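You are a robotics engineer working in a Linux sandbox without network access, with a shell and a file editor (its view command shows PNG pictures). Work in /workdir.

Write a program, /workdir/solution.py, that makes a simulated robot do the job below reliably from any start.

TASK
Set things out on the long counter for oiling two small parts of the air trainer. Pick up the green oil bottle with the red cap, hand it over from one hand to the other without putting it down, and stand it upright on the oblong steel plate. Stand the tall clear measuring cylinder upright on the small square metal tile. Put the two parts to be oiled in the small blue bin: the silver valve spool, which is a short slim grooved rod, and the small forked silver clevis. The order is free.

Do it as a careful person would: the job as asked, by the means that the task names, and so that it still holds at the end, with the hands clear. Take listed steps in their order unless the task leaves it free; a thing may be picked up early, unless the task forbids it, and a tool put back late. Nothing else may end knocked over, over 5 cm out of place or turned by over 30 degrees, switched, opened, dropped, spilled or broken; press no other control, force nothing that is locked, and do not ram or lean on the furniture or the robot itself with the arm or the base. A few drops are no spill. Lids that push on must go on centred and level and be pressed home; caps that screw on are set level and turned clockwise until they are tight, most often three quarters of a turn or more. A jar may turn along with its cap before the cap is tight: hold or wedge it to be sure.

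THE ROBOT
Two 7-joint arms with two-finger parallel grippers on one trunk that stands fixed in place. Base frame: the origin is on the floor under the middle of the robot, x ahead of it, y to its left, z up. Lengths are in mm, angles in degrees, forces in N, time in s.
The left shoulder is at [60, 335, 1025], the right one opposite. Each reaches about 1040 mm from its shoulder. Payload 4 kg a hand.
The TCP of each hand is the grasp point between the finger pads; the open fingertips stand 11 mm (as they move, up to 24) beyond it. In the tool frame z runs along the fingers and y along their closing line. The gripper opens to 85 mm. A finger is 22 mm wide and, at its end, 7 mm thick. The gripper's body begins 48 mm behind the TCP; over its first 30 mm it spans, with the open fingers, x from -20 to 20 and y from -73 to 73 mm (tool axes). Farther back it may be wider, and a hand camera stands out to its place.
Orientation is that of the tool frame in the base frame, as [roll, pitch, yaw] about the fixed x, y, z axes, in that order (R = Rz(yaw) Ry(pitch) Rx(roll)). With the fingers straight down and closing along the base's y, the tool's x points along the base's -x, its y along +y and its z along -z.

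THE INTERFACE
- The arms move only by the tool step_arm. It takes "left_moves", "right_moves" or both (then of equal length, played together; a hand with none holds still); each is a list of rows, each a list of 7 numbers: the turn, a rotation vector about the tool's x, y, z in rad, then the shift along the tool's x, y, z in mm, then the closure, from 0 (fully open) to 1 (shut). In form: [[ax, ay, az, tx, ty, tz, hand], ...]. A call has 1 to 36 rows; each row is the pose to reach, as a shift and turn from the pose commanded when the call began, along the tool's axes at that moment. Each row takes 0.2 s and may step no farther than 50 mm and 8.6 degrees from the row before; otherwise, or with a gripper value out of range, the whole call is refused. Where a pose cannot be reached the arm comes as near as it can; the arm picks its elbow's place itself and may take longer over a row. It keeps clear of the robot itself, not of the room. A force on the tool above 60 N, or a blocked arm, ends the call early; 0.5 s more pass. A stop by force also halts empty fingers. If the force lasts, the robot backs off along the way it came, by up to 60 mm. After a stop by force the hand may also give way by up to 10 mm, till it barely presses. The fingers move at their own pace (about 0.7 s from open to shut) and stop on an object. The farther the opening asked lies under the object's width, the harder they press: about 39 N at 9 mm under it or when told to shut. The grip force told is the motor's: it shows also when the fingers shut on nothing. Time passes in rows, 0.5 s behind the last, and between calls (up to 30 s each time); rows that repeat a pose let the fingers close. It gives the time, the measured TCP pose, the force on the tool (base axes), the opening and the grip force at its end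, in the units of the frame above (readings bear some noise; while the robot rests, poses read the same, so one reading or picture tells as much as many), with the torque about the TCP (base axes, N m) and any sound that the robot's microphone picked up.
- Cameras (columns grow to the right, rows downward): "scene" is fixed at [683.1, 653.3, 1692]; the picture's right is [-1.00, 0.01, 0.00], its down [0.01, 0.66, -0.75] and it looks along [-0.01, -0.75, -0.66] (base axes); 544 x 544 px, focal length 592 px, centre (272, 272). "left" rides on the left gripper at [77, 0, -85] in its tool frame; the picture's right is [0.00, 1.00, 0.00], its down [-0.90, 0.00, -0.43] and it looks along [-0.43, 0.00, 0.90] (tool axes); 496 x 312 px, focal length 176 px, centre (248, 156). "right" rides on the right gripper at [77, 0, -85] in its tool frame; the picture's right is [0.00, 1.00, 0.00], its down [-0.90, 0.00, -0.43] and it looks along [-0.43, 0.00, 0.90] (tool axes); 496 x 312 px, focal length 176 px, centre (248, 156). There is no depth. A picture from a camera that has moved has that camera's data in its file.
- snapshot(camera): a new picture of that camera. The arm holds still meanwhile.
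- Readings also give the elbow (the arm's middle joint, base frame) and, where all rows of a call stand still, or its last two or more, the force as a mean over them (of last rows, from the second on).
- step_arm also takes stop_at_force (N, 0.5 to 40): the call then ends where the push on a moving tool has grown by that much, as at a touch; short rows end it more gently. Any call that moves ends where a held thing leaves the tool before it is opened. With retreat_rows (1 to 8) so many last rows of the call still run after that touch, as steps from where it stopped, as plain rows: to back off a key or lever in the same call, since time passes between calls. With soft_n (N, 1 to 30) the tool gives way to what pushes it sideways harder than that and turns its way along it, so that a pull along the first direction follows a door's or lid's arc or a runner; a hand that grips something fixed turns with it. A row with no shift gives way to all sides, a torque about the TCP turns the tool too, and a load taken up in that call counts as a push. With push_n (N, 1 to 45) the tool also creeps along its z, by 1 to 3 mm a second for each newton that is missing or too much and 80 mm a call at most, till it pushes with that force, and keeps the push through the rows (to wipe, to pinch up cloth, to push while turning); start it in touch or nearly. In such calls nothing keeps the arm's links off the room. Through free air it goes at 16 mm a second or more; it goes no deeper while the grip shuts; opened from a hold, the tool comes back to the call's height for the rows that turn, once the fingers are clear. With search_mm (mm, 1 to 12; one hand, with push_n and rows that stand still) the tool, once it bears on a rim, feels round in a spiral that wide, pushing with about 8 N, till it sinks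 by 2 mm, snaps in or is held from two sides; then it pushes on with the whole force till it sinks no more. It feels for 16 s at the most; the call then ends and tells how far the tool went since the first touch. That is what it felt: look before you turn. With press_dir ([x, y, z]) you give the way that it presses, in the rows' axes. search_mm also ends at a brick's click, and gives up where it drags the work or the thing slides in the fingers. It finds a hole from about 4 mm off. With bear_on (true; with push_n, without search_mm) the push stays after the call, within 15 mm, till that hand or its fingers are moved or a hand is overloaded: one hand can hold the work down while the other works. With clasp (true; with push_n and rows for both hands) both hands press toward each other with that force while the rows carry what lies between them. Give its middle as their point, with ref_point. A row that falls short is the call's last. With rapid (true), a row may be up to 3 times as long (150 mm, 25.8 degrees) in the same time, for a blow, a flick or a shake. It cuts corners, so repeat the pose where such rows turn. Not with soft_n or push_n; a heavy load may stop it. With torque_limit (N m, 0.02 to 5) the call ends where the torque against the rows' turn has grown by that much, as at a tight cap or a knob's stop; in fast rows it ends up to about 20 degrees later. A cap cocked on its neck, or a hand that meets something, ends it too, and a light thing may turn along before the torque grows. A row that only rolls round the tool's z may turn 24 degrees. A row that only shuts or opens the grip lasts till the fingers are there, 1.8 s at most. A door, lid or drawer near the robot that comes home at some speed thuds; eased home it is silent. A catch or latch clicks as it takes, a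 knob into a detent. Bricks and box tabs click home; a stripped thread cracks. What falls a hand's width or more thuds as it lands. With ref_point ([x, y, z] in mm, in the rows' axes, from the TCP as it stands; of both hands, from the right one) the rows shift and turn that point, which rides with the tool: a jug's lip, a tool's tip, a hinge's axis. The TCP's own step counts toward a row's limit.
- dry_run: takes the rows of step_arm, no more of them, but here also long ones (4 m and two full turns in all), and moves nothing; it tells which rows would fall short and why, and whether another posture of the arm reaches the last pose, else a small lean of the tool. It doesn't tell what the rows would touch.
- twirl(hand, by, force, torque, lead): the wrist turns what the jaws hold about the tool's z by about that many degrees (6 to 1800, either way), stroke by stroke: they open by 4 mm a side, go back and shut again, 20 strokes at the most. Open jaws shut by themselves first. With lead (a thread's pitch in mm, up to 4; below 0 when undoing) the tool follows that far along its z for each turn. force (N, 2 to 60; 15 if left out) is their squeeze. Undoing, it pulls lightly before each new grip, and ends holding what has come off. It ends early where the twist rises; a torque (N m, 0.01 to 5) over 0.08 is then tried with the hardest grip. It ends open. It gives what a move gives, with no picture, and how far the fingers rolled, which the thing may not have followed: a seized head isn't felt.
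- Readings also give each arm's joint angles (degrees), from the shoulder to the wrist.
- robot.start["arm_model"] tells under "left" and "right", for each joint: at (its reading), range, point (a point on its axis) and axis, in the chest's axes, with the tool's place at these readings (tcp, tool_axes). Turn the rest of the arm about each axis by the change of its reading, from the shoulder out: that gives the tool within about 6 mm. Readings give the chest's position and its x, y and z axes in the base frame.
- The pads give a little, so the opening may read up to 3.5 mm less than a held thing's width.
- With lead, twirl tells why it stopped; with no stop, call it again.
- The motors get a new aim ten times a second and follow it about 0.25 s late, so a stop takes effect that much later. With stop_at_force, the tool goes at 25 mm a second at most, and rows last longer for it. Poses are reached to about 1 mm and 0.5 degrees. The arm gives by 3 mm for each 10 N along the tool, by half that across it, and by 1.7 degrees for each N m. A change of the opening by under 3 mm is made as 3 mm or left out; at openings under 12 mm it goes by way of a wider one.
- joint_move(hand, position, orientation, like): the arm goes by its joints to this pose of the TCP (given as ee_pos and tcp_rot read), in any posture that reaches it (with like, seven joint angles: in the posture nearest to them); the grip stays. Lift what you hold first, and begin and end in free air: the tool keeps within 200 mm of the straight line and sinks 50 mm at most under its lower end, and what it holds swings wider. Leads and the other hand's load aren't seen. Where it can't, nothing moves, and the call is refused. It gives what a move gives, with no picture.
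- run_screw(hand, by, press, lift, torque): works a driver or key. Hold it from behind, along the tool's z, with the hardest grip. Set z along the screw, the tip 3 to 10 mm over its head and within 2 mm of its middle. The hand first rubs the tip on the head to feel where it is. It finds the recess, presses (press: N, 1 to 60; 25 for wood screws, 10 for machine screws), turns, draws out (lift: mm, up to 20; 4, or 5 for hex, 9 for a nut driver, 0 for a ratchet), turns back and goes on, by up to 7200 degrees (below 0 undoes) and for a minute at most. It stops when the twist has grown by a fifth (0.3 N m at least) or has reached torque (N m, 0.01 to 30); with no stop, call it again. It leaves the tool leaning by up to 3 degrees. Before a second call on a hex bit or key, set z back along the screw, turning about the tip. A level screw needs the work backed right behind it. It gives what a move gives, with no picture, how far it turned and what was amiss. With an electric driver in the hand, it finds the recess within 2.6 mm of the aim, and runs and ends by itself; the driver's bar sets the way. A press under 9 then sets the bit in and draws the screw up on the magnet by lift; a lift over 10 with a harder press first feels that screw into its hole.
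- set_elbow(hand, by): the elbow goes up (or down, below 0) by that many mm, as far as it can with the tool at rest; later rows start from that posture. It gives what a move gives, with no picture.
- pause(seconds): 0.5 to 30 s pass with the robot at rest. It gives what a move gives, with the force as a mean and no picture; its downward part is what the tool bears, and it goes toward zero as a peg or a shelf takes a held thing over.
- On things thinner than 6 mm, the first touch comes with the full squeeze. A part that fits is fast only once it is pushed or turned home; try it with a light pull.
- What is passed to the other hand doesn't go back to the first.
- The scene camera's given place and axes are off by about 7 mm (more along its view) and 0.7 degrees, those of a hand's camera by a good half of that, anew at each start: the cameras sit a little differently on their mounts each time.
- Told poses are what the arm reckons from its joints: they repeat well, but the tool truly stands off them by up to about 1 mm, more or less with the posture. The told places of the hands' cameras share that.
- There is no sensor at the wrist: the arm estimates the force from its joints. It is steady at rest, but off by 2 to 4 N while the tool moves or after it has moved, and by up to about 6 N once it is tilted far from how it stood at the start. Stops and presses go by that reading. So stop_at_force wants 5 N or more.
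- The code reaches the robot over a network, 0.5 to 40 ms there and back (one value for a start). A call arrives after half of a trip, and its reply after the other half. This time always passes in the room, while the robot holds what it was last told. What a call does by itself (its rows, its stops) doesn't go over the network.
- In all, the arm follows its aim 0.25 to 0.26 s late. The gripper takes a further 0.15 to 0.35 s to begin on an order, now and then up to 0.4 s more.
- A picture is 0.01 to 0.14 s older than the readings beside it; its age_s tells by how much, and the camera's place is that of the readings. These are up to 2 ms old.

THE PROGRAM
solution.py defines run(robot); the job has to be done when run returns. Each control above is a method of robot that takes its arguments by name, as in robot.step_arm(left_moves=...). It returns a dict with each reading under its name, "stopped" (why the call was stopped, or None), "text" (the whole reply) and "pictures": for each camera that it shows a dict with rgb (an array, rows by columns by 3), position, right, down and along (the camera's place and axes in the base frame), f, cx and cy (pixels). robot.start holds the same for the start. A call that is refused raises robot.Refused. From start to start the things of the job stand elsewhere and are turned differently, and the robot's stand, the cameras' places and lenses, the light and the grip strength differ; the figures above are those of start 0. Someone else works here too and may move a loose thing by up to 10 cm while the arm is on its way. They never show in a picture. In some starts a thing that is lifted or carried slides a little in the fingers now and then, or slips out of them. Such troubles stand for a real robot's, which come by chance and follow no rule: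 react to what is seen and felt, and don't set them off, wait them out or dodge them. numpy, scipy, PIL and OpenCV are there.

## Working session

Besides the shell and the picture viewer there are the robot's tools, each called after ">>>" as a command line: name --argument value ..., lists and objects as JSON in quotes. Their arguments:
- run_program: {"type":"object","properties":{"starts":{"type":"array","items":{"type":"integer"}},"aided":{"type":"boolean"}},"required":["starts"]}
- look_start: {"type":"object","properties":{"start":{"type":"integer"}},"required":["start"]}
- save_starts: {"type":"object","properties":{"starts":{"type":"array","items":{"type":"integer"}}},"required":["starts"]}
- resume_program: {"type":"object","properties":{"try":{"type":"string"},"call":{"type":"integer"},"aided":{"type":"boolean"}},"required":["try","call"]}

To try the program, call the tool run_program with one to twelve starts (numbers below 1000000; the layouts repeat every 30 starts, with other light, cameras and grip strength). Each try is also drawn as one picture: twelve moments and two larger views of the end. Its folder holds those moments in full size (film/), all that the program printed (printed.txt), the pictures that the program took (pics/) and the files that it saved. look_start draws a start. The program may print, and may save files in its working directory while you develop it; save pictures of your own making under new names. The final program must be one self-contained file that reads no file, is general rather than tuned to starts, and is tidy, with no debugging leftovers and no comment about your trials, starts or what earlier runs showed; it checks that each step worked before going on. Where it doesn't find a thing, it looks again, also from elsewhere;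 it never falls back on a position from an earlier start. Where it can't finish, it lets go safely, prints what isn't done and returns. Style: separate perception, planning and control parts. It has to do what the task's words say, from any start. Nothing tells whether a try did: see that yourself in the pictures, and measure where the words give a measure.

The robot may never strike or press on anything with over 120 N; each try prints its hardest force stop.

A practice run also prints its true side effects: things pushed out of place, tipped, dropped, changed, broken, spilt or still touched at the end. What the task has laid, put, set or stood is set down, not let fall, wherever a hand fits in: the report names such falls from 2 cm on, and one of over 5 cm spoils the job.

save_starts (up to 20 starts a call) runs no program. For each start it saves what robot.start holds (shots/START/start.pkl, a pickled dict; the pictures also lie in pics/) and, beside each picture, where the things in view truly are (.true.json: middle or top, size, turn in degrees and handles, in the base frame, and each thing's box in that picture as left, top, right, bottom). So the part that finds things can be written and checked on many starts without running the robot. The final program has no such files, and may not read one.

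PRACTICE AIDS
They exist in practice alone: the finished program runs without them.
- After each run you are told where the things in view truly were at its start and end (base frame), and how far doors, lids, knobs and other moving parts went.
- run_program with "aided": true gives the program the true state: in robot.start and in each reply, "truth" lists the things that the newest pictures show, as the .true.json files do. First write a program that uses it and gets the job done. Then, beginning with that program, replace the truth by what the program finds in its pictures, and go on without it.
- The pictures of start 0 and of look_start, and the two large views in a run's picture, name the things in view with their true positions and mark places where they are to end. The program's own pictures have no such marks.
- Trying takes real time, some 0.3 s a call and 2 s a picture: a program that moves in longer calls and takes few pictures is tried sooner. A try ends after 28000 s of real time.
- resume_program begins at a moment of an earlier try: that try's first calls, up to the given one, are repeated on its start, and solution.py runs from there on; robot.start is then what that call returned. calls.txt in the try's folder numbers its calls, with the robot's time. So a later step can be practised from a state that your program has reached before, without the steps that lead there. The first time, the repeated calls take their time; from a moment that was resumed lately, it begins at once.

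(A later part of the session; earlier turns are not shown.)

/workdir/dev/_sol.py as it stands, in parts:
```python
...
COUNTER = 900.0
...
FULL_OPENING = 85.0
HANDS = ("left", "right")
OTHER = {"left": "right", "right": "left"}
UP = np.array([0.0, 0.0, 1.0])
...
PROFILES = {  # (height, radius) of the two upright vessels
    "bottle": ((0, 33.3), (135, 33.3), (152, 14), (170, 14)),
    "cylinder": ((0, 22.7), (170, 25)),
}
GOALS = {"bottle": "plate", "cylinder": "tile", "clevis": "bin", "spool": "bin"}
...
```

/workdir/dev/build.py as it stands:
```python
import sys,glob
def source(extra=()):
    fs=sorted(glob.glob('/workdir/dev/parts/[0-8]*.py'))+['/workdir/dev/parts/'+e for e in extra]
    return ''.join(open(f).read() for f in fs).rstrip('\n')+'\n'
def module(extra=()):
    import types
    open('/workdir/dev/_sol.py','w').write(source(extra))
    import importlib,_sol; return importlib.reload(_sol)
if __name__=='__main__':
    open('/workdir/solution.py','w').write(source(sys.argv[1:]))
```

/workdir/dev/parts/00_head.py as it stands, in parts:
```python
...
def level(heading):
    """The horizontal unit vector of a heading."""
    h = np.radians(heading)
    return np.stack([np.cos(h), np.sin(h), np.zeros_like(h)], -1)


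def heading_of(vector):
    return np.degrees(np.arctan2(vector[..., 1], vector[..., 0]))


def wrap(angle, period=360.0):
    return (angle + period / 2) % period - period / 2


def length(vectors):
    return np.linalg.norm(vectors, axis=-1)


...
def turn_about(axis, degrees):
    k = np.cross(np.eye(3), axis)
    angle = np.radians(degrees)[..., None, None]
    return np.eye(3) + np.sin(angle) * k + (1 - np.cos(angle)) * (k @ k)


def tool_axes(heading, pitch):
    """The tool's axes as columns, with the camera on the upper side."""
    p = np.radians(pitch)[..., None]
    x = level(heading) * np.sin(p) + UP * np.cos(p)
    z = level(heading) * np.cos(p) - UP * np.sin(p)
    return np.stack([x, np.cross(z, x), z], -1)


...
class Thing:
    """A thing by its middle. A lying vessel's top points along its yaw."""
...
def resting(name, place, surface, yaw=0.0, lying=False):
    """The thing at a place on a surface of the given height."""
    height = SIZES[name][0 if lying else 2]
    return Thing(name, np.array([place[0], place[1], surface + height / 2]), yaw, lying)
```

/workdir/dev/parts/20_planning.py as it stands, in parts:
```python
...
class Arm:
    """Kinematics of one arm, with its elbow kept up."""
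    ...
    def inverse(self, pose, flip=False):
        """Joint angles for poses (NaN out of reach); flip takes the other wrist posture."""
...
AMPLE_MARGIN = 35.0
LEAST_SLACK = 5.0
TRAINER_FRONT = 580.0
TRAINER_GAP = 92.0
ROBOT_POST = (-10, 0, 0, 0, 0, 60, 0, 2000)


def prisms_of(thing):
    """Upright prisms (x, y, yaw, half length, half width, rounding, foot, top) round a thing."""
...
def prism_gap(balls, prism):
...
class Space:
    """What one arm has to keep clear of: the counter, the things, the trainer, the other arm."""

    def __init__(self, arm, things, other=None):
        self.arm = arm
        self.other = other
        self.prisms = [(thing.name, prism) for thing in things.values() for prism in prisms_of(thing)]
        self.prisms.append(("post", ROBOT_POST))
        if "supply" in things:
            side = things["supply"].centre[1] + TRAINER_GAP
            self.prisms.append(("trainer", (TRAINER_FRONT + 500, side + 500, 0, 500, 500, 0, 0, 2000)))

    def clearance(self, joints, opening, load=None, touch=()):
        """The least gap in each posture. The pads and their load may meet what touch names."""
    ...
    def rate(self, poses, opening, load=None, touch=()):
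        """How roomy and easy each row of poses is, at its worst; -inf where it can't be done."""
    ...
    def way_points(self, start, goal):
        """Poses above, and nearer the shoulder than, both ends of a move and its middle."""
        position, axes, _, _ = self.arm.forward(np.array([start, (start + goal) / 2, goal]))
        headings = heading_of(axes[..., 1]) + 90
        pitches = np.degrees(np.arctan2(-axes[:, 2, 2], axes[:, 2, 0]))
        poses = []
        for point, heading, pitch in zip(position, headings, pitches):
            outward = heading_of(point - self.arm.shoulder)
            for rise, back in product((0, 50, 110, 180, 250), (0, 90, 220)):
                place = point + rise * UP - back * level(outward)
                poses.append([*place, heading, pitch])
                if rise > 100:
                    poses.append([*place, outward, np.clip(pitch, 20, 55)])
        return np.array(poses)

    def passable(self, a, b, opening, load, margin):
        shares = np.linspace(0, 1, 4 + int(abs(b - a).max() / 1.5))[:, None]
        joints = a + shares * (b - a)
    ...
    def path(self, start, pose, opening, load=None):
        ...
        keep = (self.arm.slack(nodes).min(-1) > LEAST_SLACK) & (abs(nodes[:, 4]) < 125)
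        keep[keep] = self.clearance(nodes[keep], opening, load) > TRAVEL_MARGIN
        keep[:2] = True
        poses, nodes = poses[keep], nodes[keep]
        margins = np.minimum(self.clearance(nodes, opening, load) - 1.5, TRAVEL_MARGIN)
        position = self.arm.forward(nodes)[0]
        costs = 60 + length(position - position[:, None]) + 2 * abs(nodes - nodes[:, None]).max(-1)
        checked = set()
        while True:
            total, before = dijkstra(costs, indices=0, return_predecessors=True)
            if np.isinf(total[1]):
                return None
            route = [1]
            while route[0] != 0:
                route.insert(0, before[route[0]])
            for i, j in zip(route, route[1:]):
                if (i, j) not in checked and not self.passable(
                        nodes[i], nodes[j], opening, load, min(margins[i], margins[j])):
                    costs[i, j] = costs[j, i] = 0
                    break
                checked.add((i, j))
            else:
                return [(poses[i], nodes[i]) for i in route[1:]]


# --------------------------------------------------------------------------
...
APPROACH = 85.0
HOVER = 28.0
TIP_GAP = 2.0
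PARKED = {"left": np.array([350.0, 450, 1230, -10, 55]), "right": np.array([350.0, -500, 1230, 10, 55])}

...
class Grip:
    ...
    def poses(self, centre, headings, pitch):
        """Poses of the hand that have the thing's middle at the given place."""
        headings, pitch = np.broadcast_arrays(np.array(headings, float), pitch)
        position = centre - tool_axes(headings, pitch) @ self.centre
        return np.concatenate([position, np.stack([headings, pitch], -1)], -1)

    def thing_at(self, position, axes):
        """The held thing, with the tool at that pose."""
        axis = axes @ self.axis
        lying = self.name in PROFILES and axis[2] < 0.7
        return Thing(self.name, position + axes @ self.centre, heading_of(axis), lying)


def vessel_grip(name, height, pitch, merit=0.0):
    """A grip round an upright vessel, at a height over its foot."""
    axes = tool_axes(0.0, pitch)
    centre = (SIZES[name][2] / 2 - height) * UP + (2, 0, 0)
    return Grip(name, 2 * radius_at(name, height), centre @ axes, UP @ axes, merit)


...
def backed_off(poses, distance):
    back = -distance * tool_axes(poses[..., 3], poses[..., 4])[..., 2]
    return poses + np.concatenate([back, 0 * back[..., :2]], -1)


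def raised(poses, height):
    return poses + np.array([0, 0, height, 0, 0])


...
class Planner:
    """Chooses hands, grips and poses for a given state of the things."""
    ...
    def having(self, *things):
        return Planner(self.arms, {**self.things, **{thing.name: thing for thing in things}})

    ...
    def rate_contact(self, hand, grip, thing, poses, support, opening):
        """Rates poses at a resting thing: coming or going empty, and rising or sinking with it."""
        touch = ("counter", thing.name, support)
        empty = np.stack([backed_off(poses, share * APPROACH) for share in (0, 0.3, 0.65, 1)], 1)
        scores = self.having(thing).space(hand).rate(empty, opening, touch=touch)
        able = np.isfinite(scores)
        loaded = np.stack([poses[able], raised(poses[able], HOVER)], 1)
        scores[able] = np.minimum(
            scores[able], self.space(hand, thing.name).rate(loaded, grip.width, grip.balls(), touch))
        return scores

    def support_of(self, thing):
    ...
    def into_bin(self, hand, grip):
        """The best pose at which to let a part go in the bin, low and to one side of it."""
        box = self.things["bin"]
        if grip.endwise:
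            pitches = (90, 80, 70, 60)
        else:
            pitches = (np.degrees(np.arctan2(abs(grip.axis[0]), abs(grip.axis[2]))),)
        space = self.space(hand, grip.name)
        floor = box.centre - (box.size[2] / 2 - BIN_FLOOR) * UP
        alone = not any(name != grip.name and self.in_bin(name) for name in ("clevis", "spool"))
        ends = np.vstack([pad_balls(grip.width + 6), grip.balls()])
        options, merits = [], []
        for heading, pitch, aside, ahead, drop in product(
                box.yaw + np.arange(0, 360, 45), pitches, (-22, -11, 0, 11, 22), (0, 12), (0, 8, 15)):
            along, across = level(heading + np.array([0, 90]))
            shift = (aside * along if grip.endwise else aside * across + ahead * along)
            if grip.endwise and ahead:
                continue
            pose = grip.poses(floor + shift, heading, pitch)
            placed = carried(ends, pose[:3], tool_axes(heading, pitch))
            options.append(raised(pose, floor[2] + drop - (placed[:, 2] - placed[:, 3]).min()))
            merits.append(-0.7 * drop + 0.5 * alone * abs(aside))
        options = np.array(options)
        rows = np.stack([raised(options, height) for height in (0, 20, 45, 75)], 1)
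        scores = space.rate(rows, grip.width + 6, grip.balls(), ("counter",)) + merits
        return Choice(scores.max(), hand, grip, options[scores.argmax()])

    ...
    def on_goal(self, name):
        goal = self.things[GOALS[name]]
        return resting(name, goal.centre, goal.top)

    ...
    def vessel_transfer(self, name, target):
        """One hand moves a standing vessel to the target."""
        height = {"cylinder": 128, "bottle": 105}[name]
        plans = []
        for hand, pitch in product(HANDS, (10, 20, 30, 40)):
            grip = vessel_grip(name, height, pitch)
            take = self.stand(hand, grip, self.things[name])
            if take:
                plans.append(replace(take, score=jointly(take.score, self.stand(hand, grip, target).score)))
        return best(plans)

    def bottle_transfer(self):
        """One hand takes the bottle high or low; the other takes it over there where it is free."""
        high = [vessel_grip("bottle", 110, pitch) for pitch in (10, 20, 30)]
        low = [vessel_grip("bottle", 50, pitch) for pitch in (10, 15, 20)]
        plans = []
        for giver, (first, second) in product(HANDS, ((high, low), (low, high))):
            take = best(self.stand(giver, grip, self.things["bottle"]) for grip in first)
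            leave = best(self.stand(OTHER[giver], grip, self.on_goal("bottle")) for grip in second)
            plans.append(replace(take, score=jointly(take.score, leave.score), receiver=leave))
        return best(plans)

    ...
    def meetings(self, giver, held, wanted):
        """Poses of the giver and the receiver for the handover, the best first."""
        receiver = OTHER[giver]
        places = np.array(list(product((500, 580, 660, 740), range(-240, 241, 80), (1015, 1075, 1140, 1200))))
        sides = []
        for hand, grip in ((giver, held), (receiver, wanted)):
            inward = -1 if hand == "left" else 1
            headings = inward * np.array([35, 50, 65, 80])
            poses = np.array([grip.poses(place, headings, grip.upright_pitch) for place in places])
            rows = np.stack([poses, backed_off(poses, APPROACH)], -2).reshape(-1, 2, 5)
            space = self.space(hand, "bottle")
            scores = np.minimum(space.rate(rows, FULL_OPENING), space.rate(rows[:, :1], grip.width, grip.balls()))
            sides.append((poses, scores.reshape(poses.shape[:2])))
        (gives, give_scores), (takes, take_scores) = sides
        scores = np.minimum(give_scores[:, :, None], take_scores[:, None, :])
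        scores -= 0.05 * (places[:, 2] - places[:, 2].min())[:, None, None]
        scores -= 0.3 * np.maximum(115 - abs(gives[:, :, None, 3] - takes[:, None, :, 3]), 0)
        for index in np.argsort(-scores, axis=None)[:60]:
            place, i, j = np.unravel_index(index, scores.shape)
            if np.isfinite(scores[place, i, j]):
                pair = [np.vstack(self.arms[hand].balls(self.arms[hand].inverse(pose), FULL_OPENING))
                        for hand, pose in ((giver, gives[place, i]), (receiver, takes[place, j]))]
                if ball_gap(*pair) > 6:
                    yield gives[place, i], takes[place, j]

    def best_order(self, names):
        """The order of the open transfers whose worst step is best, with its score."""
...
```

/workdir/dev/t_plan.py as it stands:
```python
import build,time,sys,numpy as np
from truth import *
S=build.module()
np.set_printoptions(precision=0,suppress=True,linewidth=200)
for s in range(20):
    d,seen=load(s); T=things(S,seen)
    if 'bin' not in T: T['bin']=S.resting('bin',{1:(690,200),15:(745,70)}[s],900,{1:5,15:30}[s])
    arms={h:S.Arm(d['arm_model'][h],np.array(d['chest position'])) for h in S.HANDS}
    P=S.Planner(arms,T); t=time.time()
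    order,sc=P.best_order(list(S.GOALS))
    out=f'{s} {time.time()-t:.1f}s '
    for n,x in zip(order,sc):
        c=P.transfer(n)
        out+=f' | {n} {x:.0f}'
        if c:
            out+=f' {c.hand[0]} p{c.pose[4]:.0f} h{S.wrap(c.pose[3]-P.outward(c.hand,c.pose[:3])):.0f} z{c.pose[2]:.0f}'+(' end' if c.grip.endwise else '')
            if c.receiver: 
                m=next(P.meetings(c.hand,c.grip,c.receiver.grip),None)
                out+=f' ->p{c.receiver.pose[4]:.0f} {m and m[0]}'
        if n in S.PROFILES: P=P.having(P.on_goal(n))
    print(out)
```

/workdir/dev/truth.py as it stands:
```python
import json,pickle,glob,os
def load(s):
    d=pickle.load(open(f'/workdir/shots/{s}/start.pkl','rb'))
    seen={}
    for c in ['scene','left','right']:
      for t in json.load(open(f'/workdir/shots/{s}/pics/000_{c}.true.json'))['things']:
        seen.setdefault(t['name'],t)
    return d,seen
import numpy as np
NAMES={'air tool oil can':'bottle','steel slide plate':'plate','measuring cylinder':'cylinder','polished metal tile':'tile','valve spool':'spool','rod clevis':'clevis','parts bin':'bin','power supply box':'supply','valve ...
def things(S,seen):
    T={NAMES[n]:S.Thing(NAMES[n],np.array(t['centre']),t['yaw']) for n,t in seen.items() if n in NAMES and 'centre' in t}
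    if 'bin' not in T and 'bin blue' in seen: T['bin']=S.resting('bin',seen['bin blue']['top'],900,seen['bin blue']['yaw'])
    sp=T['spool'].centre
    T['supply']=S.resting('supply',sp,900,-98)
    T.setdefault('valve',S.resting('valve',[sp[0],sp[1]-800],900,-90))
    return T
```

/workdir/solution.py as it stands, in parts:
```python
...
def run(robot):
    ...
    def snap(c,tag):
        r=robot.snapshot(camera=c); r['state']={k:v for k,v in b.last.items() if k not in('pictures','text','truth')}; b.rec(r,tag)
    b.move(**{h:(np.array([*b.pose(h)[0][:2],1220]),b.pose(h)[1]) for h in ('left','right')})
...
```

```bash
cd /workdir/dev/parts
python3 - <<'E'
s=open('20_planning.py').read()
s=s.replace('''    def __init__(self, arm, things, other=None):
        self.arm = arm
        self.other = other
        self.prisms = [(thing.name, prism) for thing in things.values() for prism in prisms_of(thing)]
        self.prisms.append(("post", ROBOT_POST))
        if "supply" in things:
            side = things["supply"].centre[1] + TRAINER_GAP
            self.prisms.append(("trainer", (TRAINER_FRONT + 500, side + 500, 0, 500, 500, 0, 0, 2000)))
''','''    def __init__(self, arm, things, other=None, blind=False):
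        self.arm = arm
        self.other = other
        self.prisms = [(thing.name, prism) for thing in things.values() for prism in prisms_of(thing)]
        side = things["supply"].centre[1] + TRAINER_GAP if "supply" in things else TRAINER_SIDE
        self.prisms.append(("trainer", (TRAINER_FRONT + 500, side + 500, 0, 500, 500, 0, 0, 2000)))
        self.prisms.append(("post", ROBOT_POST))
        if blind:
            self.prisms.append(("unseen", UNSEEN_THINGS))
''')
s=s.replace('''ROBOT_POST = (-10, 0, 0, 0, 0, 60, 0, 2000)
''','''TRAINER_SIDE = 300.0
ROBOT_POST = (-10, 0, 0, 0, 0, 60, 0, 2000)
UNSEEN_THINGS = (900, 0, 0, 520, 1000, 0, 0, COUNTER + 182)
''')
s=s.replace('''        scores = self.having(thing).space(hand).rate(empty, opening, touch=touch)
        able = np.isfinite(scores)
        loaded = np.stack([poses[able], raised(poses[able], HOVER)], 1)
        scores[able] = np.minimum(
            scores[able], self.space(hand, thing.name).rate(loaded, grip.width, grip.balls(), touch))
        return scores
''','''        loaded = np.stack([poses, raised(poses, HOVER)], 1)
        space = self.space(hand, thing.name)
        return np.minimum(space.rate(empty, opening, touch=touch),
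                          space.rate(loaded, grip.width, grip.balls(), touch))
''')
s=s.replace('''        touch = ("counter", thing.name, support)
''','''        touch = ("counter", support)
''')
s=s.replace('''def vessel_grip(name, height, pitch, merit=0.0):''','''def vessel_grip(name, height, pitch):''')
s=s.replace('''centre @ axes, UP @ axes, merit)''','''centre @ axes, UP @ axes, 0.3 * (pitch - 30))''')
s=s.replace('''for hand, pitch in product(HANDS, (10, 20, 30, 40)):''','''for hand, pitch in product(HANDS, (10, 18, 25, 32)):''')
s=s.replace('''high = [vessel_grip("bottle", 110, pitch) for pitch in (10, 20, 30)]''','''high = [vessel_grip("bottle", 110, pitch) for pitch in (8, 15, 22)]''')
s=s.replace('''        scores -= 0.05 * (places[:, 2] - places[:, 2].min())[:, None, None]
''','''        scores -= 0.04 * length(places - (620, 0, 1000))[:, None, None]
''')
open('20_planning.py','w').write(s)
E
cat > 30_control.py <<'E'
# --------------------------------------------------------------------------
# Control: moving the robot
# --------------------------------------------------------------------------

SQUEEZE = 11.0
TOUCH_FORCE = 7.0


class Setback(Exception):
    """A step didn't work out; the job looks again and plans anew."""


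class Body:
    """The two arms: their readings, their loads and their elementary moves."""

    def __init__(self, robot):
        self.robot = robot
        self.reading = robot.start
        chest = np.array(robot.start["chest position"])
        self.arms = {hand: Arm(robot.start["arm_model"][hand], chest) for hand in HANDS}
        self.closure = dict.fromkeys(HANDS, 0.0)
        self.held = dict.fromkeys(HANDS)

    def joints(self, hand):
        return np.array(self.reading[f"{hand}_joint angles"])

    def opening(self, hand):
        return self.reading[f"{hand}_opening"]

    def force(self, hand):
        return np.array(self.reading[f"{hand}_contact_force"])

    def tool(self, hand):
        axes = Rotation.from_euler("xyz", self.reading[f"{hand}_tcp_rot"], degrees=True).as_matrix()
        return np.array(self.reading[f"{hand}_ee_pos"]), axes

    def pose(self, hand):
        position, axes = self.tool(hand)
        return np.array([*position, heading_of(axes[:, 1]) + 90, np.degrees(np.arctan2(-axes[2, 2], axes[2, 0]))])

    def load(self, hand):
        return self.held[hand].balls() if self.held[hand] else None

    def balls(self, hand, loaded=True):
        load = self.load(hand) if loaded else None
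        return np.vstack(self.arms[hand].balls(self.joints(hand), self.opening(hand), load))

    def feels_held(self, hand):
        grip = self.held[hand]
        return grip is not None and -6 < self.opening(hand) - grip.width < 5

    def call(self, control, **arguments):
        """Runs a control and gives the reason why it stopped early, if it did."""
        try:
            self.reading = control(**arguments)
        except self.robot.Refused as refusal:
            raise Setback(f"a move was refused: {refusal}") from refusal
        return self.reading["stopped"]

    def rows(self, hand, position, axes, step):
        here, frame = self.tool(hand)
        turn = Rotation.from_matrix(frame.T @ axes).as_rotvec()
        shift = (position - here) @ frame
        count = int(np.clip(np.ceil(max(length(shift) / step, np.degrees(length(turn)) / 4)), 1, 36))
        return [[*(turn * k / count), *(shift * k / count), self.closure[hand]] for k in range(1, count + 1)]

    def step(self, hand, rows, **options):
        rows = [[float(value) for value in row] for row in rows]
        return self.call(self.robot.step_arm, **{f"{hand}_moves": rows}, **options)

    def glide(self, hand, pose, step=12.0, feel=None):
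        """Moves the tool straight to a pose; with feel, only until it meets that force."""
        rows = self.rows(hand, pose[:3], tool_axes(pose[3], pose[4]), step)
        return self.step(hand, rows, **({"stop_at_force": feel} if feel else {}))

    def swing(self, hand, pose, joints):
        return self.call(self.robot.joint_move, hand=hand, position=pose[:3].tolist(), like=joints.tolist(),
                         orientation=[180.0, float(pose[4] - 90), float(wrap(pose[3]))])

    def set_opening(self, hand, opening):
        closure = float(np.clip(1 - opening / FULL_OPENING, 0, 1))
        if closure != self.closure[hand]:
            self.closure[hand] = closure
            self.step(hand, [[0, 0, 0, 0, 0, 0, closure]] * 3)


# --------------------------------------------------------------------------
# Control: the job
# --------------------------------------------------------------------------

SURVEY = {
    "left": ((430, 150, 1250, 0, 65), (620, 120, 1230, -10, 50), (560, 10, 1210, -65, 62)),
    "right": ((430, -430, 1250, 0, 65), (620, -470, 1230, -10, 50), (580, -230, 1210, 65, 62)),
}


class Job:
    """Does the four transfers, looking before and checking after each step."""

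    def __init__(self, robot):
        self.body = Body(robot)
        self.eyes = Eyes()
        self.things = {}

    # Looking

    def snap(self, camera):
        picture = self.body.robot.snapshot(camera=camera)["pictures"][camera]
        balls = np.vstack([self.body.balls(hand, loaded=False) for hand in HANDS])
        return self.eyes.view(camera, picture, self.body.tool(camera) if camera in HANDS else None, balls)

    def snap_all(self):
        return [self.snap(camera) for camera in ("scene", *HANDS)]

    def survey(self):
        views = []
        for hand in HANDS:
            for pose in SURVEY[hand]:
                self.travel(hand, np.array(pose, float), blind=True)
                views.append(self.snap(hand))
            self.travel(hand, PARKED[hand], blind=True)
        views += self.snap_all()
        self.things = self.eyes.survey(views)

    def look(self, *names):
        views = self.snap_all()
        for hand in HANDS:
            if self.body.held[hand]:
                self.body.held[hand] = self.eyes.in_hand(self.body.held[hand], self.body.tool(hand), views)
        self.things.update(self.eyes.update(views, self.things, names))

    # Moving

    @property
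    def planner(self):
        return Planner(self.body.arms, self.things)

    def check(self, hand, stopped):
        """Raises a setback if a move was cut short or the hand has lost its load."""
        grip = self.body.held[hand]
        if grip and not self.body.feels_held(hand):
            self.body.held[hand] = None
            raise Setback(f"the {grip.name} left the {hand} hand")
        if stopped:
            raise Setback(f"the {hand} hand {stopped}")

    def travel(self, hand, pose, blind=False):
        body = self.body
        space = Space(body.arms[hand], self.things, body.balls(OTHER[hand]), blind)
        path = space.path(body.joints(hand), pose, body.opening(hand), body.load(hand))
        if path is None:
            raise Setback(f"the {hand} hand has no free way")
        for via, joints in path:
            self.check(hand, body.swing(hand, via, joints))

    def glide(self, hand, pose, step=12.0):
        self.check(hand, self.body.glide(hand, pose, step))

    def park(self, hand):
        if length(self.body.pose(hand) - PARKED[hand]) > 10:
            self.travel(hand, PARKED[hand])

    def shut_on(self, hand, grip):
        self.body.set_opening(hand, grip.width + 5)
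        self.body.set_opening(hand, grip.width - SQUEEZE)
        self.body.held[hand] = grip
        self.check(hand, None)

    def let_go(self, hand, opening, away):
        self.body.held[hand] = None
        self.body.set_opening(hand, opening)
        self.glide(hand, away(self.body.pose(hand)))

    def lower(self, hand, pose):
        """Sinks the load to its resting pose, and on until the surface is felt."""
        stopped = self.body.glide(hand, raised(pose, 9), 4.0, TOUCH_FORCE)
        if not stopped:
            stopped = self.body.glide(hand, raised(pose, -6), 0.9, TOUCH_FORCE)
        self.check(hand, None)
        return stopped

    # Skills

    def take(self, choice):
        hand, grip = choice.hand, choice.grip
        self.park(OTHER[hand])
        self.body.set_opening(hand, grip.opening)
        self.travel(hand, backed_off(choice.pose, APPROACH))
        planned, pose = self.things[grip.name], choice.pose
        for distance in (35, 0):
            self.look(grip.name)
            thing = self.things[grip.name]
            turn = 0 if thing.standing else wrap(thing.yaw - planned.yaw, 180)
            if length(thing.centre - planned.centre) > 10 or abs(turn) > 12:
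                self.glide(hand, backed_off(pose, APPROACH))
                raise Setback(f"the {grip.name} has moved")
            pose = grip.poses(thing.centre, choice.pose[3] + turn, choice.pose[4])
            self.glide(hand, backed_off(pose, distance), 8.0)
        self.shut_on(hand, grip)
        del self.things[grip.name]
        self.glide(hand, raised(pose, HOVER), 7.0)

    def hand_over(self, giver, wanted):
        receiver = OTHER[giver]
        give, take = next(self.planner.meetings(giver, self.body.held[giver], wanted))
        self.body.set_opening(receiver, FULL_OPENING)
        self.travel(giver, give)
        self.travel(receiver, backed_off(take, APPROACH))
        self.look()
        bottle = self.body.held[giver].thing_at(*self.body.tool(giver))
        take = wanted.poses(bottle.centre, take[3], take[4])
        self.glide(receiver, backed_off(take, 55))
        self.glide(receiver, take, 8.0)
        self.shut_on(receiver, wanted)
        self.let_go(giver, FULL_OPENING, lambda pose: backed_off(pose, APPROACH))
        self.check(receiver, None)
        self.park(giver)

    def stand(self, hand):
        name = self.body.held[hand].name
        for _ in range(3):
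            self.look(GOALS[name])
            target = self.planner.on_goal(name)
            choice = self.planner.stand(hand, self.body.held[hand], target)
            if not choice:
                raise Setback(f"the {name} can't be stood on the {GOALS[name]}")
            if length(self.body.pose(hand)[:3] - raised(choice.pose, HOVER)[:3]) < 12:
                break
            self.travel(hand, raised(choice.pose, HOVER))
        self.glide(hand, raised(choice.pose, HOVER - 5), 5.0)
        self.lower(hand, choice.pose)
        self.things[name] = target
        self.let_go(hand, choice.grip.opening, lambda pose: backed_off(pose, APPROACH))
        self.look(name)

    def put_in_bin(self, hand):
        grip = self.body.held[hand]
        for _ in range(3):
            self.look("bin")
            choice = self.planner.into_bin(hand, self.body.held[hand])
            if not choice:
                raise Setback(f"the {grip.name} can't be put in the bin")
            if length((self.body.pose(hand) - raised(choice.pose, 75))[:4]) < 12:
                break
            self.travel(hand, raised(choice.pose, 75))
        self.glide(hand, raised(choice.pose, 60), 8.0)
        self.body.glide(hand, raised(choice.pose, 1), 3.0, TOUCH_FORCE)
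        self.things[grip.name] = grip.thing_at(*self.body.tool(hand))
        self.let_go(hand, grip.width + 6, lambda pose: raised(pose, 75))
        self.look(grip.name)

    def transfer(self, name):
        choice = self.planner.transfer(name)
        if not choice:
            raise Setback(f"no way to move the {name}")
        self.take(choice)
        hand = choice.hand
        if name == "bottle":
            self.hand_over(hand, choice.receiver.grip)
            hand = OTHER[hand]
        if name in PROFILES:
            self.stand(hand)
        else:
            self.put_in_bin(hand)

    def do(self):
        self.survey()
        todo = list(GOALS)
        for _ in range(8):
            if not todo:
                break
            name = self.planner.best_order(todo)[0][0]
            try:
                self.transfer(name)
                todo.remove(name)
            except Setback as setback:
                print(setback)
                if any(self.body.held.values()):
                    return
                self.look(*GOALS)
        for hand in HANDS:
            self.park(hand)


def run(robot):
    Job(robot).do()
E
cat > 90_truth.py <<'E'


# ---- development only
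import pickle, sys, time
np.set_printoptions(precision=1, suppress=True, linewidth=200)
NAMES={'air tool oil can':'bottle','steel slide plate':'plate','measuring cylinder':'cylinder','polished metal tile':'tile','valve spool':'spool','rod clevis':'clevis','parts bin':'bin','power supply box':'supply','valve body':'valve'}
TRUTH={}
LOG=[]
class Proxy:
    def __init__(s,r): s.r=r; s.start=r.start; s.Refused=r.Refused; s.note(r.start); LOG.append(('start',{},r.start,dict(TRUTH)))
    def note(s,rep):
        for t in rep.get('truth',[]):
            if t['name'] in NAMES and 'centre' in t: TRUTH[NAMES[t['name']]]={**t,'call':len(LOG)}
            if t['name']=='bin blue' and TRUTH.get('bin',{}).get('call')!=len(LOG): TRUTH['bin']={'centre':[t['top'][0],t['top'][1],t['top'][2]+22],'yaw':t['yaw'],'tilt':0,'call':len(LOG)}
    def __getattr__(s,n):
        def f(**k):
            rep=getattr(s.r,n)(**k); s.note(rep)
            LOG.append((n,k,{a:b for a,b in rep.items() if a not in('truth',)},dict(TRUTH)))
            if rep['stopped']: print('  call',len(LOG)-1,n,rep['stopped'])
            return rep
        return f
def true_things():
    T={n:Thing(n,np.array(t['centre']),t['yaw'],n in PROFILES and t['tilt']>60) for n,t in TRUTH.items()}
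    return T
class Eyes:
    def view(s,*a): return None
    def survey(s,views):
        T=true_things()
        T.setdefault('supply',resting('supply',T['spool'].centre,900,-98)); return T
    def update(s,views,things,names):
        return {n:t for n,t in true_things().items() if n in things or n in names}
    def in_hand(s,grip,tool,views):
        t=TRUTH[grip.name]; c=(np.array(t['centre'])-tool[0])@tool[1]
        print('  call',len(LOG),'in hand',grip.name,c-grip.centre,'tilt',t['tilt'],'age',len(LOG)-t['call'])
        return replace(grip,centre=c) if len(LOG)-t['call']<4 else grip
def run(robot):
    try: Job(Proxy(robot)).do()
    finally: pickle.dump(LOG,open('log.pkl','wb'))
E
cd ..; python3 build.py 90_truth.py; python3 t_plan.py | cut -c1-230
```

```text
0 4.3s  | bottle 32 l p22 h0 z1010 ->p20 [ 659.    2. 1100.  -50.   22.] | cylinder 33 l p25 h0 z1028 | clevis 31 r p90 h-52 z927 | spool -0 l p60 h4 z997 end
1 4.1s  | cylinder 36 r p32 h0 z1028 | clevis 17 l p60 h-1 z926 end | spool 0 l p60 h1 z997 end | bottle 32 r p22 h0 z1010 ->p20 [ 659.   -2. 1100.   65.   22.]
2 3.8s  | bottle -inf | cylinder 31 r p32 h0 z1028 | clevis 24 l p80 h8 z925 end | spool -2 l p50 h4 z997 end
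3 3.3s  | cylinder 36 r p32 h0 z1028 | bottle 29 l p22 h0 z1010 ->p20 [ 659.    2. 1100.  -50.   22.] | clevis 27 l p70 h16 z929 | spool -1 l p60 h11 z997 end
4 4.4s  | bottle 30 l p22 h0 z1010 ->p20 [ 659.    2. 1100.  -65.   22.] | cylinder 32 l p32 h30 z1028 | clevis 22 l p70 h10 z926 end | spool 1 l p60 h1 z997 end
5 3.7s  | bottle 31 l p22 h0 z1010 ->p20 [ 659.    2. 1100.  -65.   22.] | cylinder 36 l p32 h0 z1028 | clevis 30 l p90 h43 z927 | spool 0 l p60 h-3 z997 end
6 3.1s  | bottle 28 r p22 h68 z1010 ->p20 [ 659.   -2. 1100.   65.   22.] | clevis 30 r p90 h-112 z927 | cylinder 36 l p32 h0 z1028 | spool -0 l p60 h9 z997 end
7 2.8s  | bottle 29 r p22 h-23 z1010 ->p20 [ 659.   -2. 1100.   65.   22.] | cylinder 34 l p32 h0 z1028 | clevis 30 l p90 h77 z927 | spool 17 l p90 h-89 z1002
8 3.2s  | bottle 28 r p22 h-68 z1010 ->p20 [ 659.   -2. 1100.   65.   22.] | clevis 22 r p70 h10 z926 end | cylinder 36 r p32 h0 z1028 | spool -3 l p50 h9 z997 end
9 3.9s  | clevis 30 l p90 h-123 z927 | cylinder 36 l p32 h0 z1028 | bottle 32 l p22 h0 z1010 ->p20 [ 500.    2. 1100.  -80.   22.] | spool 5 l p80 h1 z995 end
10 3.1s  | bottle 32 r p22 h0 z1010 ->p20 [ 659.   -2. 1100.   65.   22.] | cylinder 36 l p32 h0 z1028 | clevis 30 r p80 h-29 z928 | spool -2 l p50 h4 z997 end
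11 2.7s  | cylinder 36 l p32 h0 z1028 | clevis 27 l p70 h-8 z929 | bottle 29 r p22 h-23 z1010 ->p20 [ 659.   -2. 1100.   65.   22.] | spool -2 l p50 h1 z997 end
12 4.1s  | bottle 30 l p22 h0 z1010 ->p20 [ 659.    2. 1100.  -50.   22.] | clevis 30 r p80 h99 z928 | cylinder 35 l p32 h0 z1028 | spool -0 l p60 h10 z997 end
13 3.7s  | bottle 29 l p22 h-38 z1010 ->p20 [ 659.    2. 1100.  -65.   22.] | cylinder 36 l p32 h0 z1028 | clevis 31 r p90 h59 z927 | spool -2 l p50 h1 z997 end
14 3.8s  | cylinder 36 l p32 h0 z1028 | bottle 29 l p22 h-23 z1010 ->p20 [ 659.    2. 1100.  -65.   22.] | clevis 27 l p70 h108 z929 | spool 5 l p80 h1 z995 end
15 2.6s  | cylinder 34 r p32 h0 z1028 | bottle 32 l p22 h0 z1010 ->p20 [ 578.  -79. 1100.  -35.   22.] | clevis 20 l p60 h1 z929 | spool -1 l p60 h11 z997 end
16 4.0s  | cylinder 32 r p32 h-23 z1028 | bottle 32 l p22 h0 z1010 ->p20 [ 659.    2. 1100.  -65.   22.] | clevis 30 l p80 h-52 z928 | spool 3 l p70 h0 z996 end
17 5.1s  | bottle 32 r p22 h0 z1010 ->p20 [ 659.   -2. 1100.   50.   22.] | clevis 30 l p80 h-64 z928 | spool -0 l p60 h-3 z997 end | cylinder 28 l p32 h8 z1028
18 4.3s  | cylinder 36 l p32 h0 z1028 | bottle 28 r p22 h-15 z1010 ->p20 [ 659.   -2. 1100.   65.   22.] | clevis 28 r p80 h92 z928 | spool 5 l p80 h5 z995 end
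19 4.3s  | bottle 28 r p22 h68 z1010 ->p20 [ 659.   -2. 1100.   65.   22.] | cylinder 36 r p32 h0 z1028 | clevis 30 r p90 h-14 z927 | spool 3 l p70 h5 z996 end
```

>>> run_program --starts '[0,1]' --aided true

```text
start 0: the program ran to its end; ended at 215 s after 142 calls; force stops 0; side effects: none; picture: runs/005_start0/film.png
truly, at the start (base frame, mm): air tool oil can middle [477.0, -425.0, 985.0], turned 146.0 degrees; steel slide plate middle [858.0, -147.0, 906.0], turned -132.0 degrees; measuring cylinder middle [646.0, -442.0, 985.0], turned 151.0 degrees; polished metal tile middle [902.0, 62.0, 904.0], turned -130.0 degrees; valve spool middle [827.0, 270.0, 983.0], turned -90.0 degrees; bin blue top [473.0, 41.0, 903.0], turned 14.0 degrees; rod clevis middle [540.0, -170.0, 910.0], turned -34.0 degrees; parts bin middle [473.0, 41.0, 925.0], turned 14.0 degrees; power supply box middle [823.0, 271.0, 937.0], turned -98.0 degrees
truly, at the end (base frame, mm): air tool oil can middle [858.0, -147.0, 997.0], turned 103.0 degrees; steel slide plate middle [858.0, -147.0, 906.0], turned -132.0 degrees; measuring cylinder middle [902.0, 61.0, 994.0], turned -173.0 degrees; polished metal tile middle [902.0, 62.0, 904.0], turned -130.0 degrees; valve spool middle [827.0, 270.0, 983.0], turned -90.0 degrees; bin blue top [473.0, 41.0, 903.0], turned 14.0 degrees; rod clevis middle [485.0, 32.0, 913.0], turned 55.0 degrees
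truly, parts that move: counter reset button slides from 0 (shut) to 5 (open) mm: -0 at the start, -0 to -0 on the way, -0 at the end; relay box stop button slides from 0 (shut) to 5 (open) mm: -0 at the start, -0 to -0 on the way, -0 at the end; fourth cupboard right door turns from 0 (shut) to 100 (open) degrees: 0 at the start, 0 to 0 on the way, 0 at the end
  call 39 in hand bottle [0.5 0.5 0.3] tilt 0 age 1
  call 50 in hand bottle [-0.6  0.4  0.9] tilt 1 age 1
  call 54 in hand bottle [-3.1  0.1  1.1] tilt 0 age 1
  call 56 step_arm stopped in row 17 (right hand): the force on the tool changed by as much as was asked; the commanded pose now lies on the row's line, as far along as the tool got
  call 82 in hand cylinder [-0.1 -0.2 -0. ] tilt 0 age 1
  call 88 in hand cylinder [-0.2  0.1 -0.1] tilt 0 age 1
  call 115 in hand clevis [-0.   0.   1.1] tilt 1 age 1
  call 119 in hand clevis [-0.2  0.1  2.2] tilt 2 age 1
the left hand has no free way
the left hand has no free way
the left hand has no free way
the left hand has no free way
the left hand has no free way

start 1: the program ran to its end; ended at 193 s after 147 calls; force stops 0; side effects: none; picture: runs/005_start1/film.png
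truly, at the start (base frame, mm): air tool oil can middle [774.0, -285.0, 985.0], turned -71.0 degrees; steel slide plate middle [883.0, -119.0, 906.0], turned 22.0 degrees; measuring cylinder middle [606.0, 44.0, 985.0], turned 35.0 degrees; polished metal tile middle [856.0, 67.0, 904.0], turned 80.0 degrees; valve spool middle [879.0, 320.0, 983.0], turned -90.0 degrees; rod clevis middle [607.0, -262.0, 910.0], turned -138.0 degrees
truly, at the end (base frame, mm): air tool oil can middle [884.0, -119.0, 997.0], turned 12.0 degrees; steel slide plate middle [883.0, -119.0, 906.0], turned 22.0 degrees; measuring cylinder middle [855.0, 68.0, 994.0], turned 27.0 degrees; polished metal tile middle [856.0, 67.0, 904.0], turned 80.0 degrees; valve spool middle [696.0, 204.0, 911.0], turned -86.0 degrees; bin blue top [719.0, 206.0, 903.0], turned -86.0 degrees; rod clevis middle [727.0, 204.0, 913.0], turned -94.0 degrees
truly, parts that move: counter reset button slides from 0 (shut) to 5 (open) mm: -0 at the start, -0 to -0 on the way, -0 at the end; fourth cupboard right door turns from 0 (shut) to 100 (open) degrees: 0 at the start, 0 to 0 on the way, 0 at the end; air trainer valve lever turns from -28 (shut) to 28 (open) degrees: -28 at the start, -28 to -28 on the way, -28 at the end
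  call 36 in hand cylinder [-0.5 -1.1  0.3] tilt 0 age 1
  call 40 in hand cylinder [ 0.   0.9 -0.6] tilt 0 age 1
  call 69 in hand bottle [ 0.  -0.5  0.9] tilt 0 age 1
  call 79 in hand bottle [-0.1 -0.4  0.4] tilt 0 age 1
  call 84 in hand bottle [0.7 0.1 0. ] tilt 0 age 1
  call 108 in hand clevis [ 1.2  0.2 -1.1] tilt 0 age 1
  call 112 in hand clevis [-0.5  0.2  1. ] tilt 20 age 1
  call 135 in hand spool [-0.7  0.1  1.4] tilt 0 age 1
  call 139 in hand spool [ 1.   0.2 -0.8] tilt 20 age 1
```

```bash
cd /workdir/dev; cat > show.py <<'E'
import pickle,sys,glob,numpy as np
np.set_printoptions(precision=1,suppress=True,linewidth=200)
def log(run): return pickle.load(open(glob.glob(f'/workdir/runs/{run}*/log.pkl')[0],'rb'))
if __name__=='__main__':
    L=log(sys.argv[1]); a,b=int(sys.argv[2]),int(sys.argv[3]); thing=sys.argv[4] if len(sys.argv)>4 else None
    for i in range(a,min(b+1,len(L))):
        n,k,r,T=L[i][:4]
        tr=f" | {np.array(T[thing]['centre'])} y{T[thing]['yaw']:.0f} t{T[thing]['tilt']} age{i-T[thing]['call']}" if thing in T else ''
        if n=='snapshot': print(i,'snap',k['camera'],tr); continue
        h=k.get('hand') or ('left' if 'left_moves' in k else 'right')
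        if h+'_ee_pos' not in r: print(i,n); continue
        print(i,n[:5],h[0],'t%.0f'%r['t'],np.array(r[h+'_ee_pos']),np.array(r[h+'_tcp_rot'])[1:],'F',np.array(r[h+'_contact_force']),'o',r[h+'_opening'],r[h+'_grasp_force'],(r['stopped'] or '')[:70],tr)
E
python3 show.py 005_start0 29 60 bottle | grep -v snap; python3 show.py 005_start0 76 95 cylinder| grep -v snap;  python3 show.py 005_start0 108 128 clevis| grep -v snap
python3 - <<'E'
import build,numpy as np
from show import log
S=build.module(['90_truth.py'])
L=log('005_start0'); S.TRUTH.update(L[-1][3]); T=S.true_things()
d=L[0][2]; arms={h:S.Arm(d['arm_model'][h],np.array(d['chest position'])) for h in S.HANDS}
P=S.Planner(arms,T); c=P.transfer('spool'); pre=S.backed_off(c.pose,85); print(pre)
sp=P.space('left'); q=np.array(L[-1][2]['left_joint angles']); g=arms['left'].inverse(pre); print(q,g,sp.clearance(np.array([q,g]),85.))
print(sp.clearance(q+np.linspace(0,1,20)[:,None]*(g-q),85.))
E
```

```text
29 step_ l t54 [ 475.5 -423.  1009.8] [-68.2 -61.9] F [ 1.4 -3.  -1.5] o 72.5 0.1   | [ 477. -425.  985.] y146 t0 age0
30 step_ l t56 [ 475.7 -422.6 1009.9] [-68.2 -61.7] F [ 2.3 -2.3 -0.8] o 67.3 39.0   | [ 477. -425.  985.] y145 t0 age0
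31 step_ l t58 [ 476.1 -423.8 1037.5] [-68.1 -60.8] F [ 0.5 -2.2 -9.3] o 67.3 38.6   | [ 478. -426. 1013.] y146 t0 age0
32 joint l t63 [ 659.2    1.7 1100. ] [-67.7 -49.8] F [ 0.8 -1.6 -6.8] o 67.3 39.2   | [ 661.    0. 1075.] y157 t0 age0
33 joint r t69 [ 424.6 -164.6 1179.1] [-70.1  24.5] F [ 2.5 -0.4 -1.6] o 85.1 0.1   | [ 660.    0. 1075.] y157 t0 age0
34 joint r t74 [ 542.9 -110.8 1119. ] [-70.   64.2] F [ 2.1  1.1 -1.2] o 85.1 0.0   | [ 660.    0. 1075.] y157 t0 age0
35 joint r t76 [ 625.8  -74.3 1068.7] [-70.   64.3] F [ 2.1  0.6 -0.8] o 85.1 0.0   | [ 660.    0. 1075.] y157 t0 age0
39 step_ r t77 [ 636.9  -47.6 1059.1] [-70.1  65.5] F [ 0.6  0.4 -1.7] o 85.1 0.0   | [ 660.    0. 1075.] y157 t0 age0
40 step_ r t79 [ 659.6   -2.4 1039.6] [-70.1  65.4] F [ 2.   1.4 -0.9] o 85.1 0.0   | [ 660.    0. 1075.] y157 t0 age0
41 step_ r t80 [ 659.7   -2.6 1040.1] [-70.1  65.4] F [ 2.4  1.1 -1.1] o 72.5 0.1   | [ 660.    0. 1075.] y157 t0 age0
42 step_ r t82 [ 659.    -2.6 1040.1] [-70.2  65.6] F [ 0.2 -1.4 -0.5] o 67.0 37.9   | [ 661.    0. 1074.] y156 t0 age0
43 step_ l t84 [ 659.1    2.  1100. ] [-68.  -50.3] F [ 3.2 -1.8 -2.7] o 85.1 0.0   | [ 661.    0. 1073.] y156 t1 age0
44 step_ l t86 [ 608.1   62.3 1131.9] [-68.1 -50.3] F [ 1.3 -1.7 -3.6] o 85.1 0.0   | [ 661.    0. 1073.] y156 t1 age0
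45 joint l t91 [ 527.3  102.  1242.1] [-68.1 -26.4] F [ 0.4 -0.3 -2.5] o 85.1 0.1   | [ 661.    0. 1073.] y156 t1 age0
46 joint l t95 [ 350.4  450.1 1230. ] [-35.2 -10. ] F [ 2.2 -0.6 -1.3] o 85.1 0.1   | [ 661.    0. 1073.] y156 t1 age0
50 joint r t101 [ 855.2 -147.1  990.2] [-69.7  12.5] F [ 1.1 -0.2 -5.9] o 66.2 37.8   | [ 858. -147. 1021.] y103 t0 age0
54 step_ r t102 [ 855.4 -147.   989.8] [-70.2  12.8] F [ 0.9  0.4 -5.9] o 66.2 38.0   | [ 858. -147. 1021.] y103 t1 age0
55 step_ r t103 [ 855.8 -147.6  974.6] [-70.1  13.3] F [ 1.9 -0.8 -5.5] o 66.2 38.6   | [ 858. -147. 1006.] y104 t0 age0
56 step_ r t107 [ 855.6 -147.4  966.2] [-69.9  13.2] F [ 1.8  0.4 -2.7] o 66.2 38.2 stopped in row 17 (right hand): the force on the tool changed by as mu  | [ 858. -147.  997.] y103 t0 age0
57 step_ r t109 [ 855.6 -147.4  966.1] [-69.9  13.2] F [ 1.6 -0.3 -2.3] o 85.1 0.0   | [ 858. -147.  997.] y103 t0 age0
58 step_ r t111 [ 777.  -165.6  995. ] [-69.9  13.2] F [ 1.6 -1.5  0.5] o 84.7 0.1   | [ 858. -147.  997.] y103 t0 age0
76 step_ l t136 [ 644.7 -440.6 1028.2] [-65.1 -53.8] F [ 1.3 -2.3 -2.2] o 54.4 0.0   | [ 646. -442.  985.] y151 t0 age0
77 step_ l t138 [ 644.7 -440.5 1028.2] [-65.1 -53.8] F [ 1.3 -2.2 -2. ] o 49.6 38.6   | [ 646. -442.  985.] y151 t0 age0
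78 step_ l t139 [ 644.5 -440.6 1056.1] [-65.1 -53.3] F [ 1.9 -4.  -3.6] o 49.6 38.7   | [ 646. -442. 1013.] y152 t0 age0
82 joint l t142 [ 747.1 -155.  1241.1] [-65.2 -35.3] F [ 1.6 -2.5 -3.1] o 49.6 38.9   | [ 748. -156. 1198.] y169 t0 age0
83 joint l t145 [ 899.6   60.6 1114.7] [-64.7 -17.9] F [ 0.3 -0.1 -1.9] o 49.6 38.7   | [ 901.   60. 1071.] y-173 t0 age0
84 joint l t146 [ 900.4   62.4 1065.3] [-64.8 -17.9] F [ 0.7 -3.2 -0.2] o 49.6 38.9   | [ 902.   62. 1022.] y-173 t0 age0
88 step_ l t147 [ 900.4   62.  1059.6] [-65.1 -17.4] F [ 2.1 -2.7 -0.7] o 49.6 38.4   | [ 902.   61. 1016.] y-173 t0 age0
89 step_ l t148 [ 900.3   62.8 1045.4] [-65.1 -17.5] F [ 1.3 -3.1 -1.5] o 49.6 38.9   | [ 902.   62. 1002.] y-173 t0 age0
90 step_ l t152 [ 900.    62.7 1037.4] [-65.3 -17.7] F [ 0.  -2.2  4.3] o 49.6 38.5   | [902.  62. 994.] y-173 t0 age0
91 step_ l t156 [ 899.9   62.7 1036.3] [-65.3 -17.8] F [ 0.5 -2.5 -0.9] o 84.7 0.0   | [902.  61. 994.] y-173 t0 age0
92 step_ l t158 [ 825.6   85.9 1067.1] [-65.  -17.5] F [ 4.  -2.3 -1.1] o 84.7 0.0   | [902.  61. 994.] y-173 t0 age0
108 step_ r t181 [ 540.1 -170.   926.6] [  0.2 -33.5] F [2.2 1.1 0.3] o 44.4 0.1   | [ 540. -170.  910.] y-34 t0 age0
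109 step_ r t183 [ 539.9 -170.   927.7] [  0.2 -34. ] F [0.9 0.5 0.4] o 25.2 0.1   | [ 540. -170.  910.] y-34 t0 age0
110 step_ r t184 [ 539.9 -170.   927.7] [  0.2 -34. ] F [1.  0.5 0.4] o 20.0 38.8   | [ 540. -170.  910.] y-34 t0 age0
111 step_ r t186 [ 540.  -169.9  954.9] [ -0.2 -34.1] F [ 0.1  0.3 -1.5] o 20.0 38.8   | [ 540. -170.  938.] y-34 t1 age0
115 joint r t190 [ 483.    35.3 1021.1] [ 0.2 58.7] F [ 0.8  0.6 -0.4] o 20.0 38.8   | [ 483.   35. 1001.] y59 t2 age0
119 step_ r t192 [ 481.5   36.  1008.4] [-0.5 59.2] F [ 1.   0.6 -1.8] o 20.0 38.9   | [482.  36. 988.] y59 t2 age0
120 step_ r t196 [482.2  34.9 948.6] [ 0.4 59.2] F [ 1.1  0.8 -1.8] o 20.0 39.0   | [483.  35. 929.] y59 t1 age0
121 step_ r t198 [482.2  34.9 948.7] [ 0.3 59.2] F [ 1.1  0.8 -0.9] o 26.3 0.1   | [485.  32. 913.] y55 t0 age0
122 step_ r t200 [ 482.6   35.  1023.9] [ 0.3 59.2] F [ 0.1  1.1 -0.9] o 26.3 0.0   | [485.  32. 913.] y55 t0 age0
126 joint r t206 [ 350.3 -500.7 1230.3] [-34.8  10. ] F [-0.2  0.8 -0.7] o 26.3 0.0   | [485.  32. 913.] y55 t0 age0
127 step_ l t207 [ 349.8  449.4 1229.7] [-34.8 -10.2] F [ 1.2 -1.8 -2.2] o 84.7 0.0   | [485.  32. 913.] y55 t0 age0
[ 782.3  270.  1070.4    0.    60. ]Traceback (most recent call last):
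  File "<stdin>", line 7, in <module>
KeyError: 'left_joint angles'
```

```bash
cd /workdir/dev; python3 - <<'E'
import build,numpy as np
from show import log
S=build.module(['90_truth.py'])
L=log('005_start0'); S.TRUTH.update(L[-1][3]); T=S.true_things()
d=L[0][2]; arms={h:S.Arm(d['arm_model'][h],np.array(d['chest position'])) for h in S.HANDS}
P=S.Planner(arms,T); c=P.transfer('spool'); pre=S.backed_off(c.pose,85); print(pre)
sp=P.space('left'); q=np.array(L[127][2]['left_joint angles']); g=arms['left'].inverse(pre); print(q,g,sp.clearance(np.array([q,g]),85.))
print(sp.clearance(q+np.linspace(0,1,20)[:,None]*(g-q),85.))
b=np.vstack(arms['left'].balls(g,85.))
for n,p in sp.prisms: print(n,S.prism_gap(b,p))
E
```

```text
[ 782.3  270.  1070.4    0.    60. ]
[-50.4 -16.6   1.4  96.4 -30.   83.1  61.1] [ 6.  37.7 -0.  55.9  3.6 56.6 -7.2] [62.8 19.2]
[ 62.8  62.8  62.8  62.8  62.8  62.8  61.2  35.2   8.8 -17.8 -44.5 -70.9 -96.5 -84.7 -98.7 -92.5 -68.1 -41.2 -12.1  19.2]
bottle 324.7626527303203
bottle 331.8667130609038
bottle 339.13560793636753
plate 340.52097259191123
cylinder 165.04702395890223
tile 219.8636293600427
spool 76.82015461524733
bin 282.5848651977037
bin 282.5848651977038
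bin 334.791897910914
bin 320.0485888337749
clevis 335.62720121552013
supply 82.14555982680827
valve 719.8461786763605
trainer 19.217309807347192
post 215.22399084288173
```

```bash
cd /workdir/dev/parts
python3 - <<'E'
s=open('20_planning.py').read()
s=s.replace('''        """Poses above, and nearer the shoulder than, both ends of a move and its middle."""''','''        """Poses above, beside and nearer the shoulder than both ends of a move and its middle."""''')
s=s.replace('''                    poses.append([*place, outward, np.clip(pitch, 20, 55)])
''','''                    poses.append([*place, outward, np.clip(pitch, 20, 55)])
            for rise, back, pan in product((30, 160), (60, 220), (-18, 18)):
                spoke = turn_about(UP, pan) @ (point - self.arm.shoulder - back * level(outward))
                poses.append([*(self.arm.shoulder + spoke + rise * UP), heading + pan, pitch])
''')
s=s.replace('''        while True:
            total, before''','''        for _ in range(PATH_TRIES):
            total, before''')
s=s.replace('''                return [(poses[i], nodes[i]) for i in route[1:]]
''','''                return [(poses[i], nodes[i]) for i in route[1:]]
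        return None
''')
s=s.replace('''LEAST_SLACK = 5.0
''','''LEAST_SLACK = 5.0
PATH_TRIES = 1500
''')
s=s.replace('merits.append(-0.7 * drop','merits.append(-1.6 * drop')
s=s.replace('np.array([350.0, 450, 1230, -10, 55])','np.array([360.0, 380, 1230, -15, 55])')
open('20_planning.py','w').write(s)
s=open('30_control.py').read()
s=s.replace('TOUCH_FORCE = 7.0','TOUCH_FORCE = 6.0').replace('raised(pose, -6), 0.9','raised(pose, -12), 1.0')
open('30_control.py','w').write(s)
s=open('90_truth.py').read()
s=s.replace('''        print('  call',len(LOG),'in hand',grip.name,c-grip.centre,'tilt',t['tilt'],'age',len(LOG)-t['call'])''','''        if length(c-grip.centre)>3.5: print('  call',len(LOG),'in hand',grip.name,c-grip.centre,'tilt',t['tilt'],'age',len(LOG)-t['call'])''')
s=s.replace('''            if rep['stopped']: print''','''            if rep['stopped'] and 'as much as' not in rep['stopped']: print''')
open('90_truth.py','w').write(s)
E
cd ..; python3 build.py 90_truth.py
```

```text
(no output)
```

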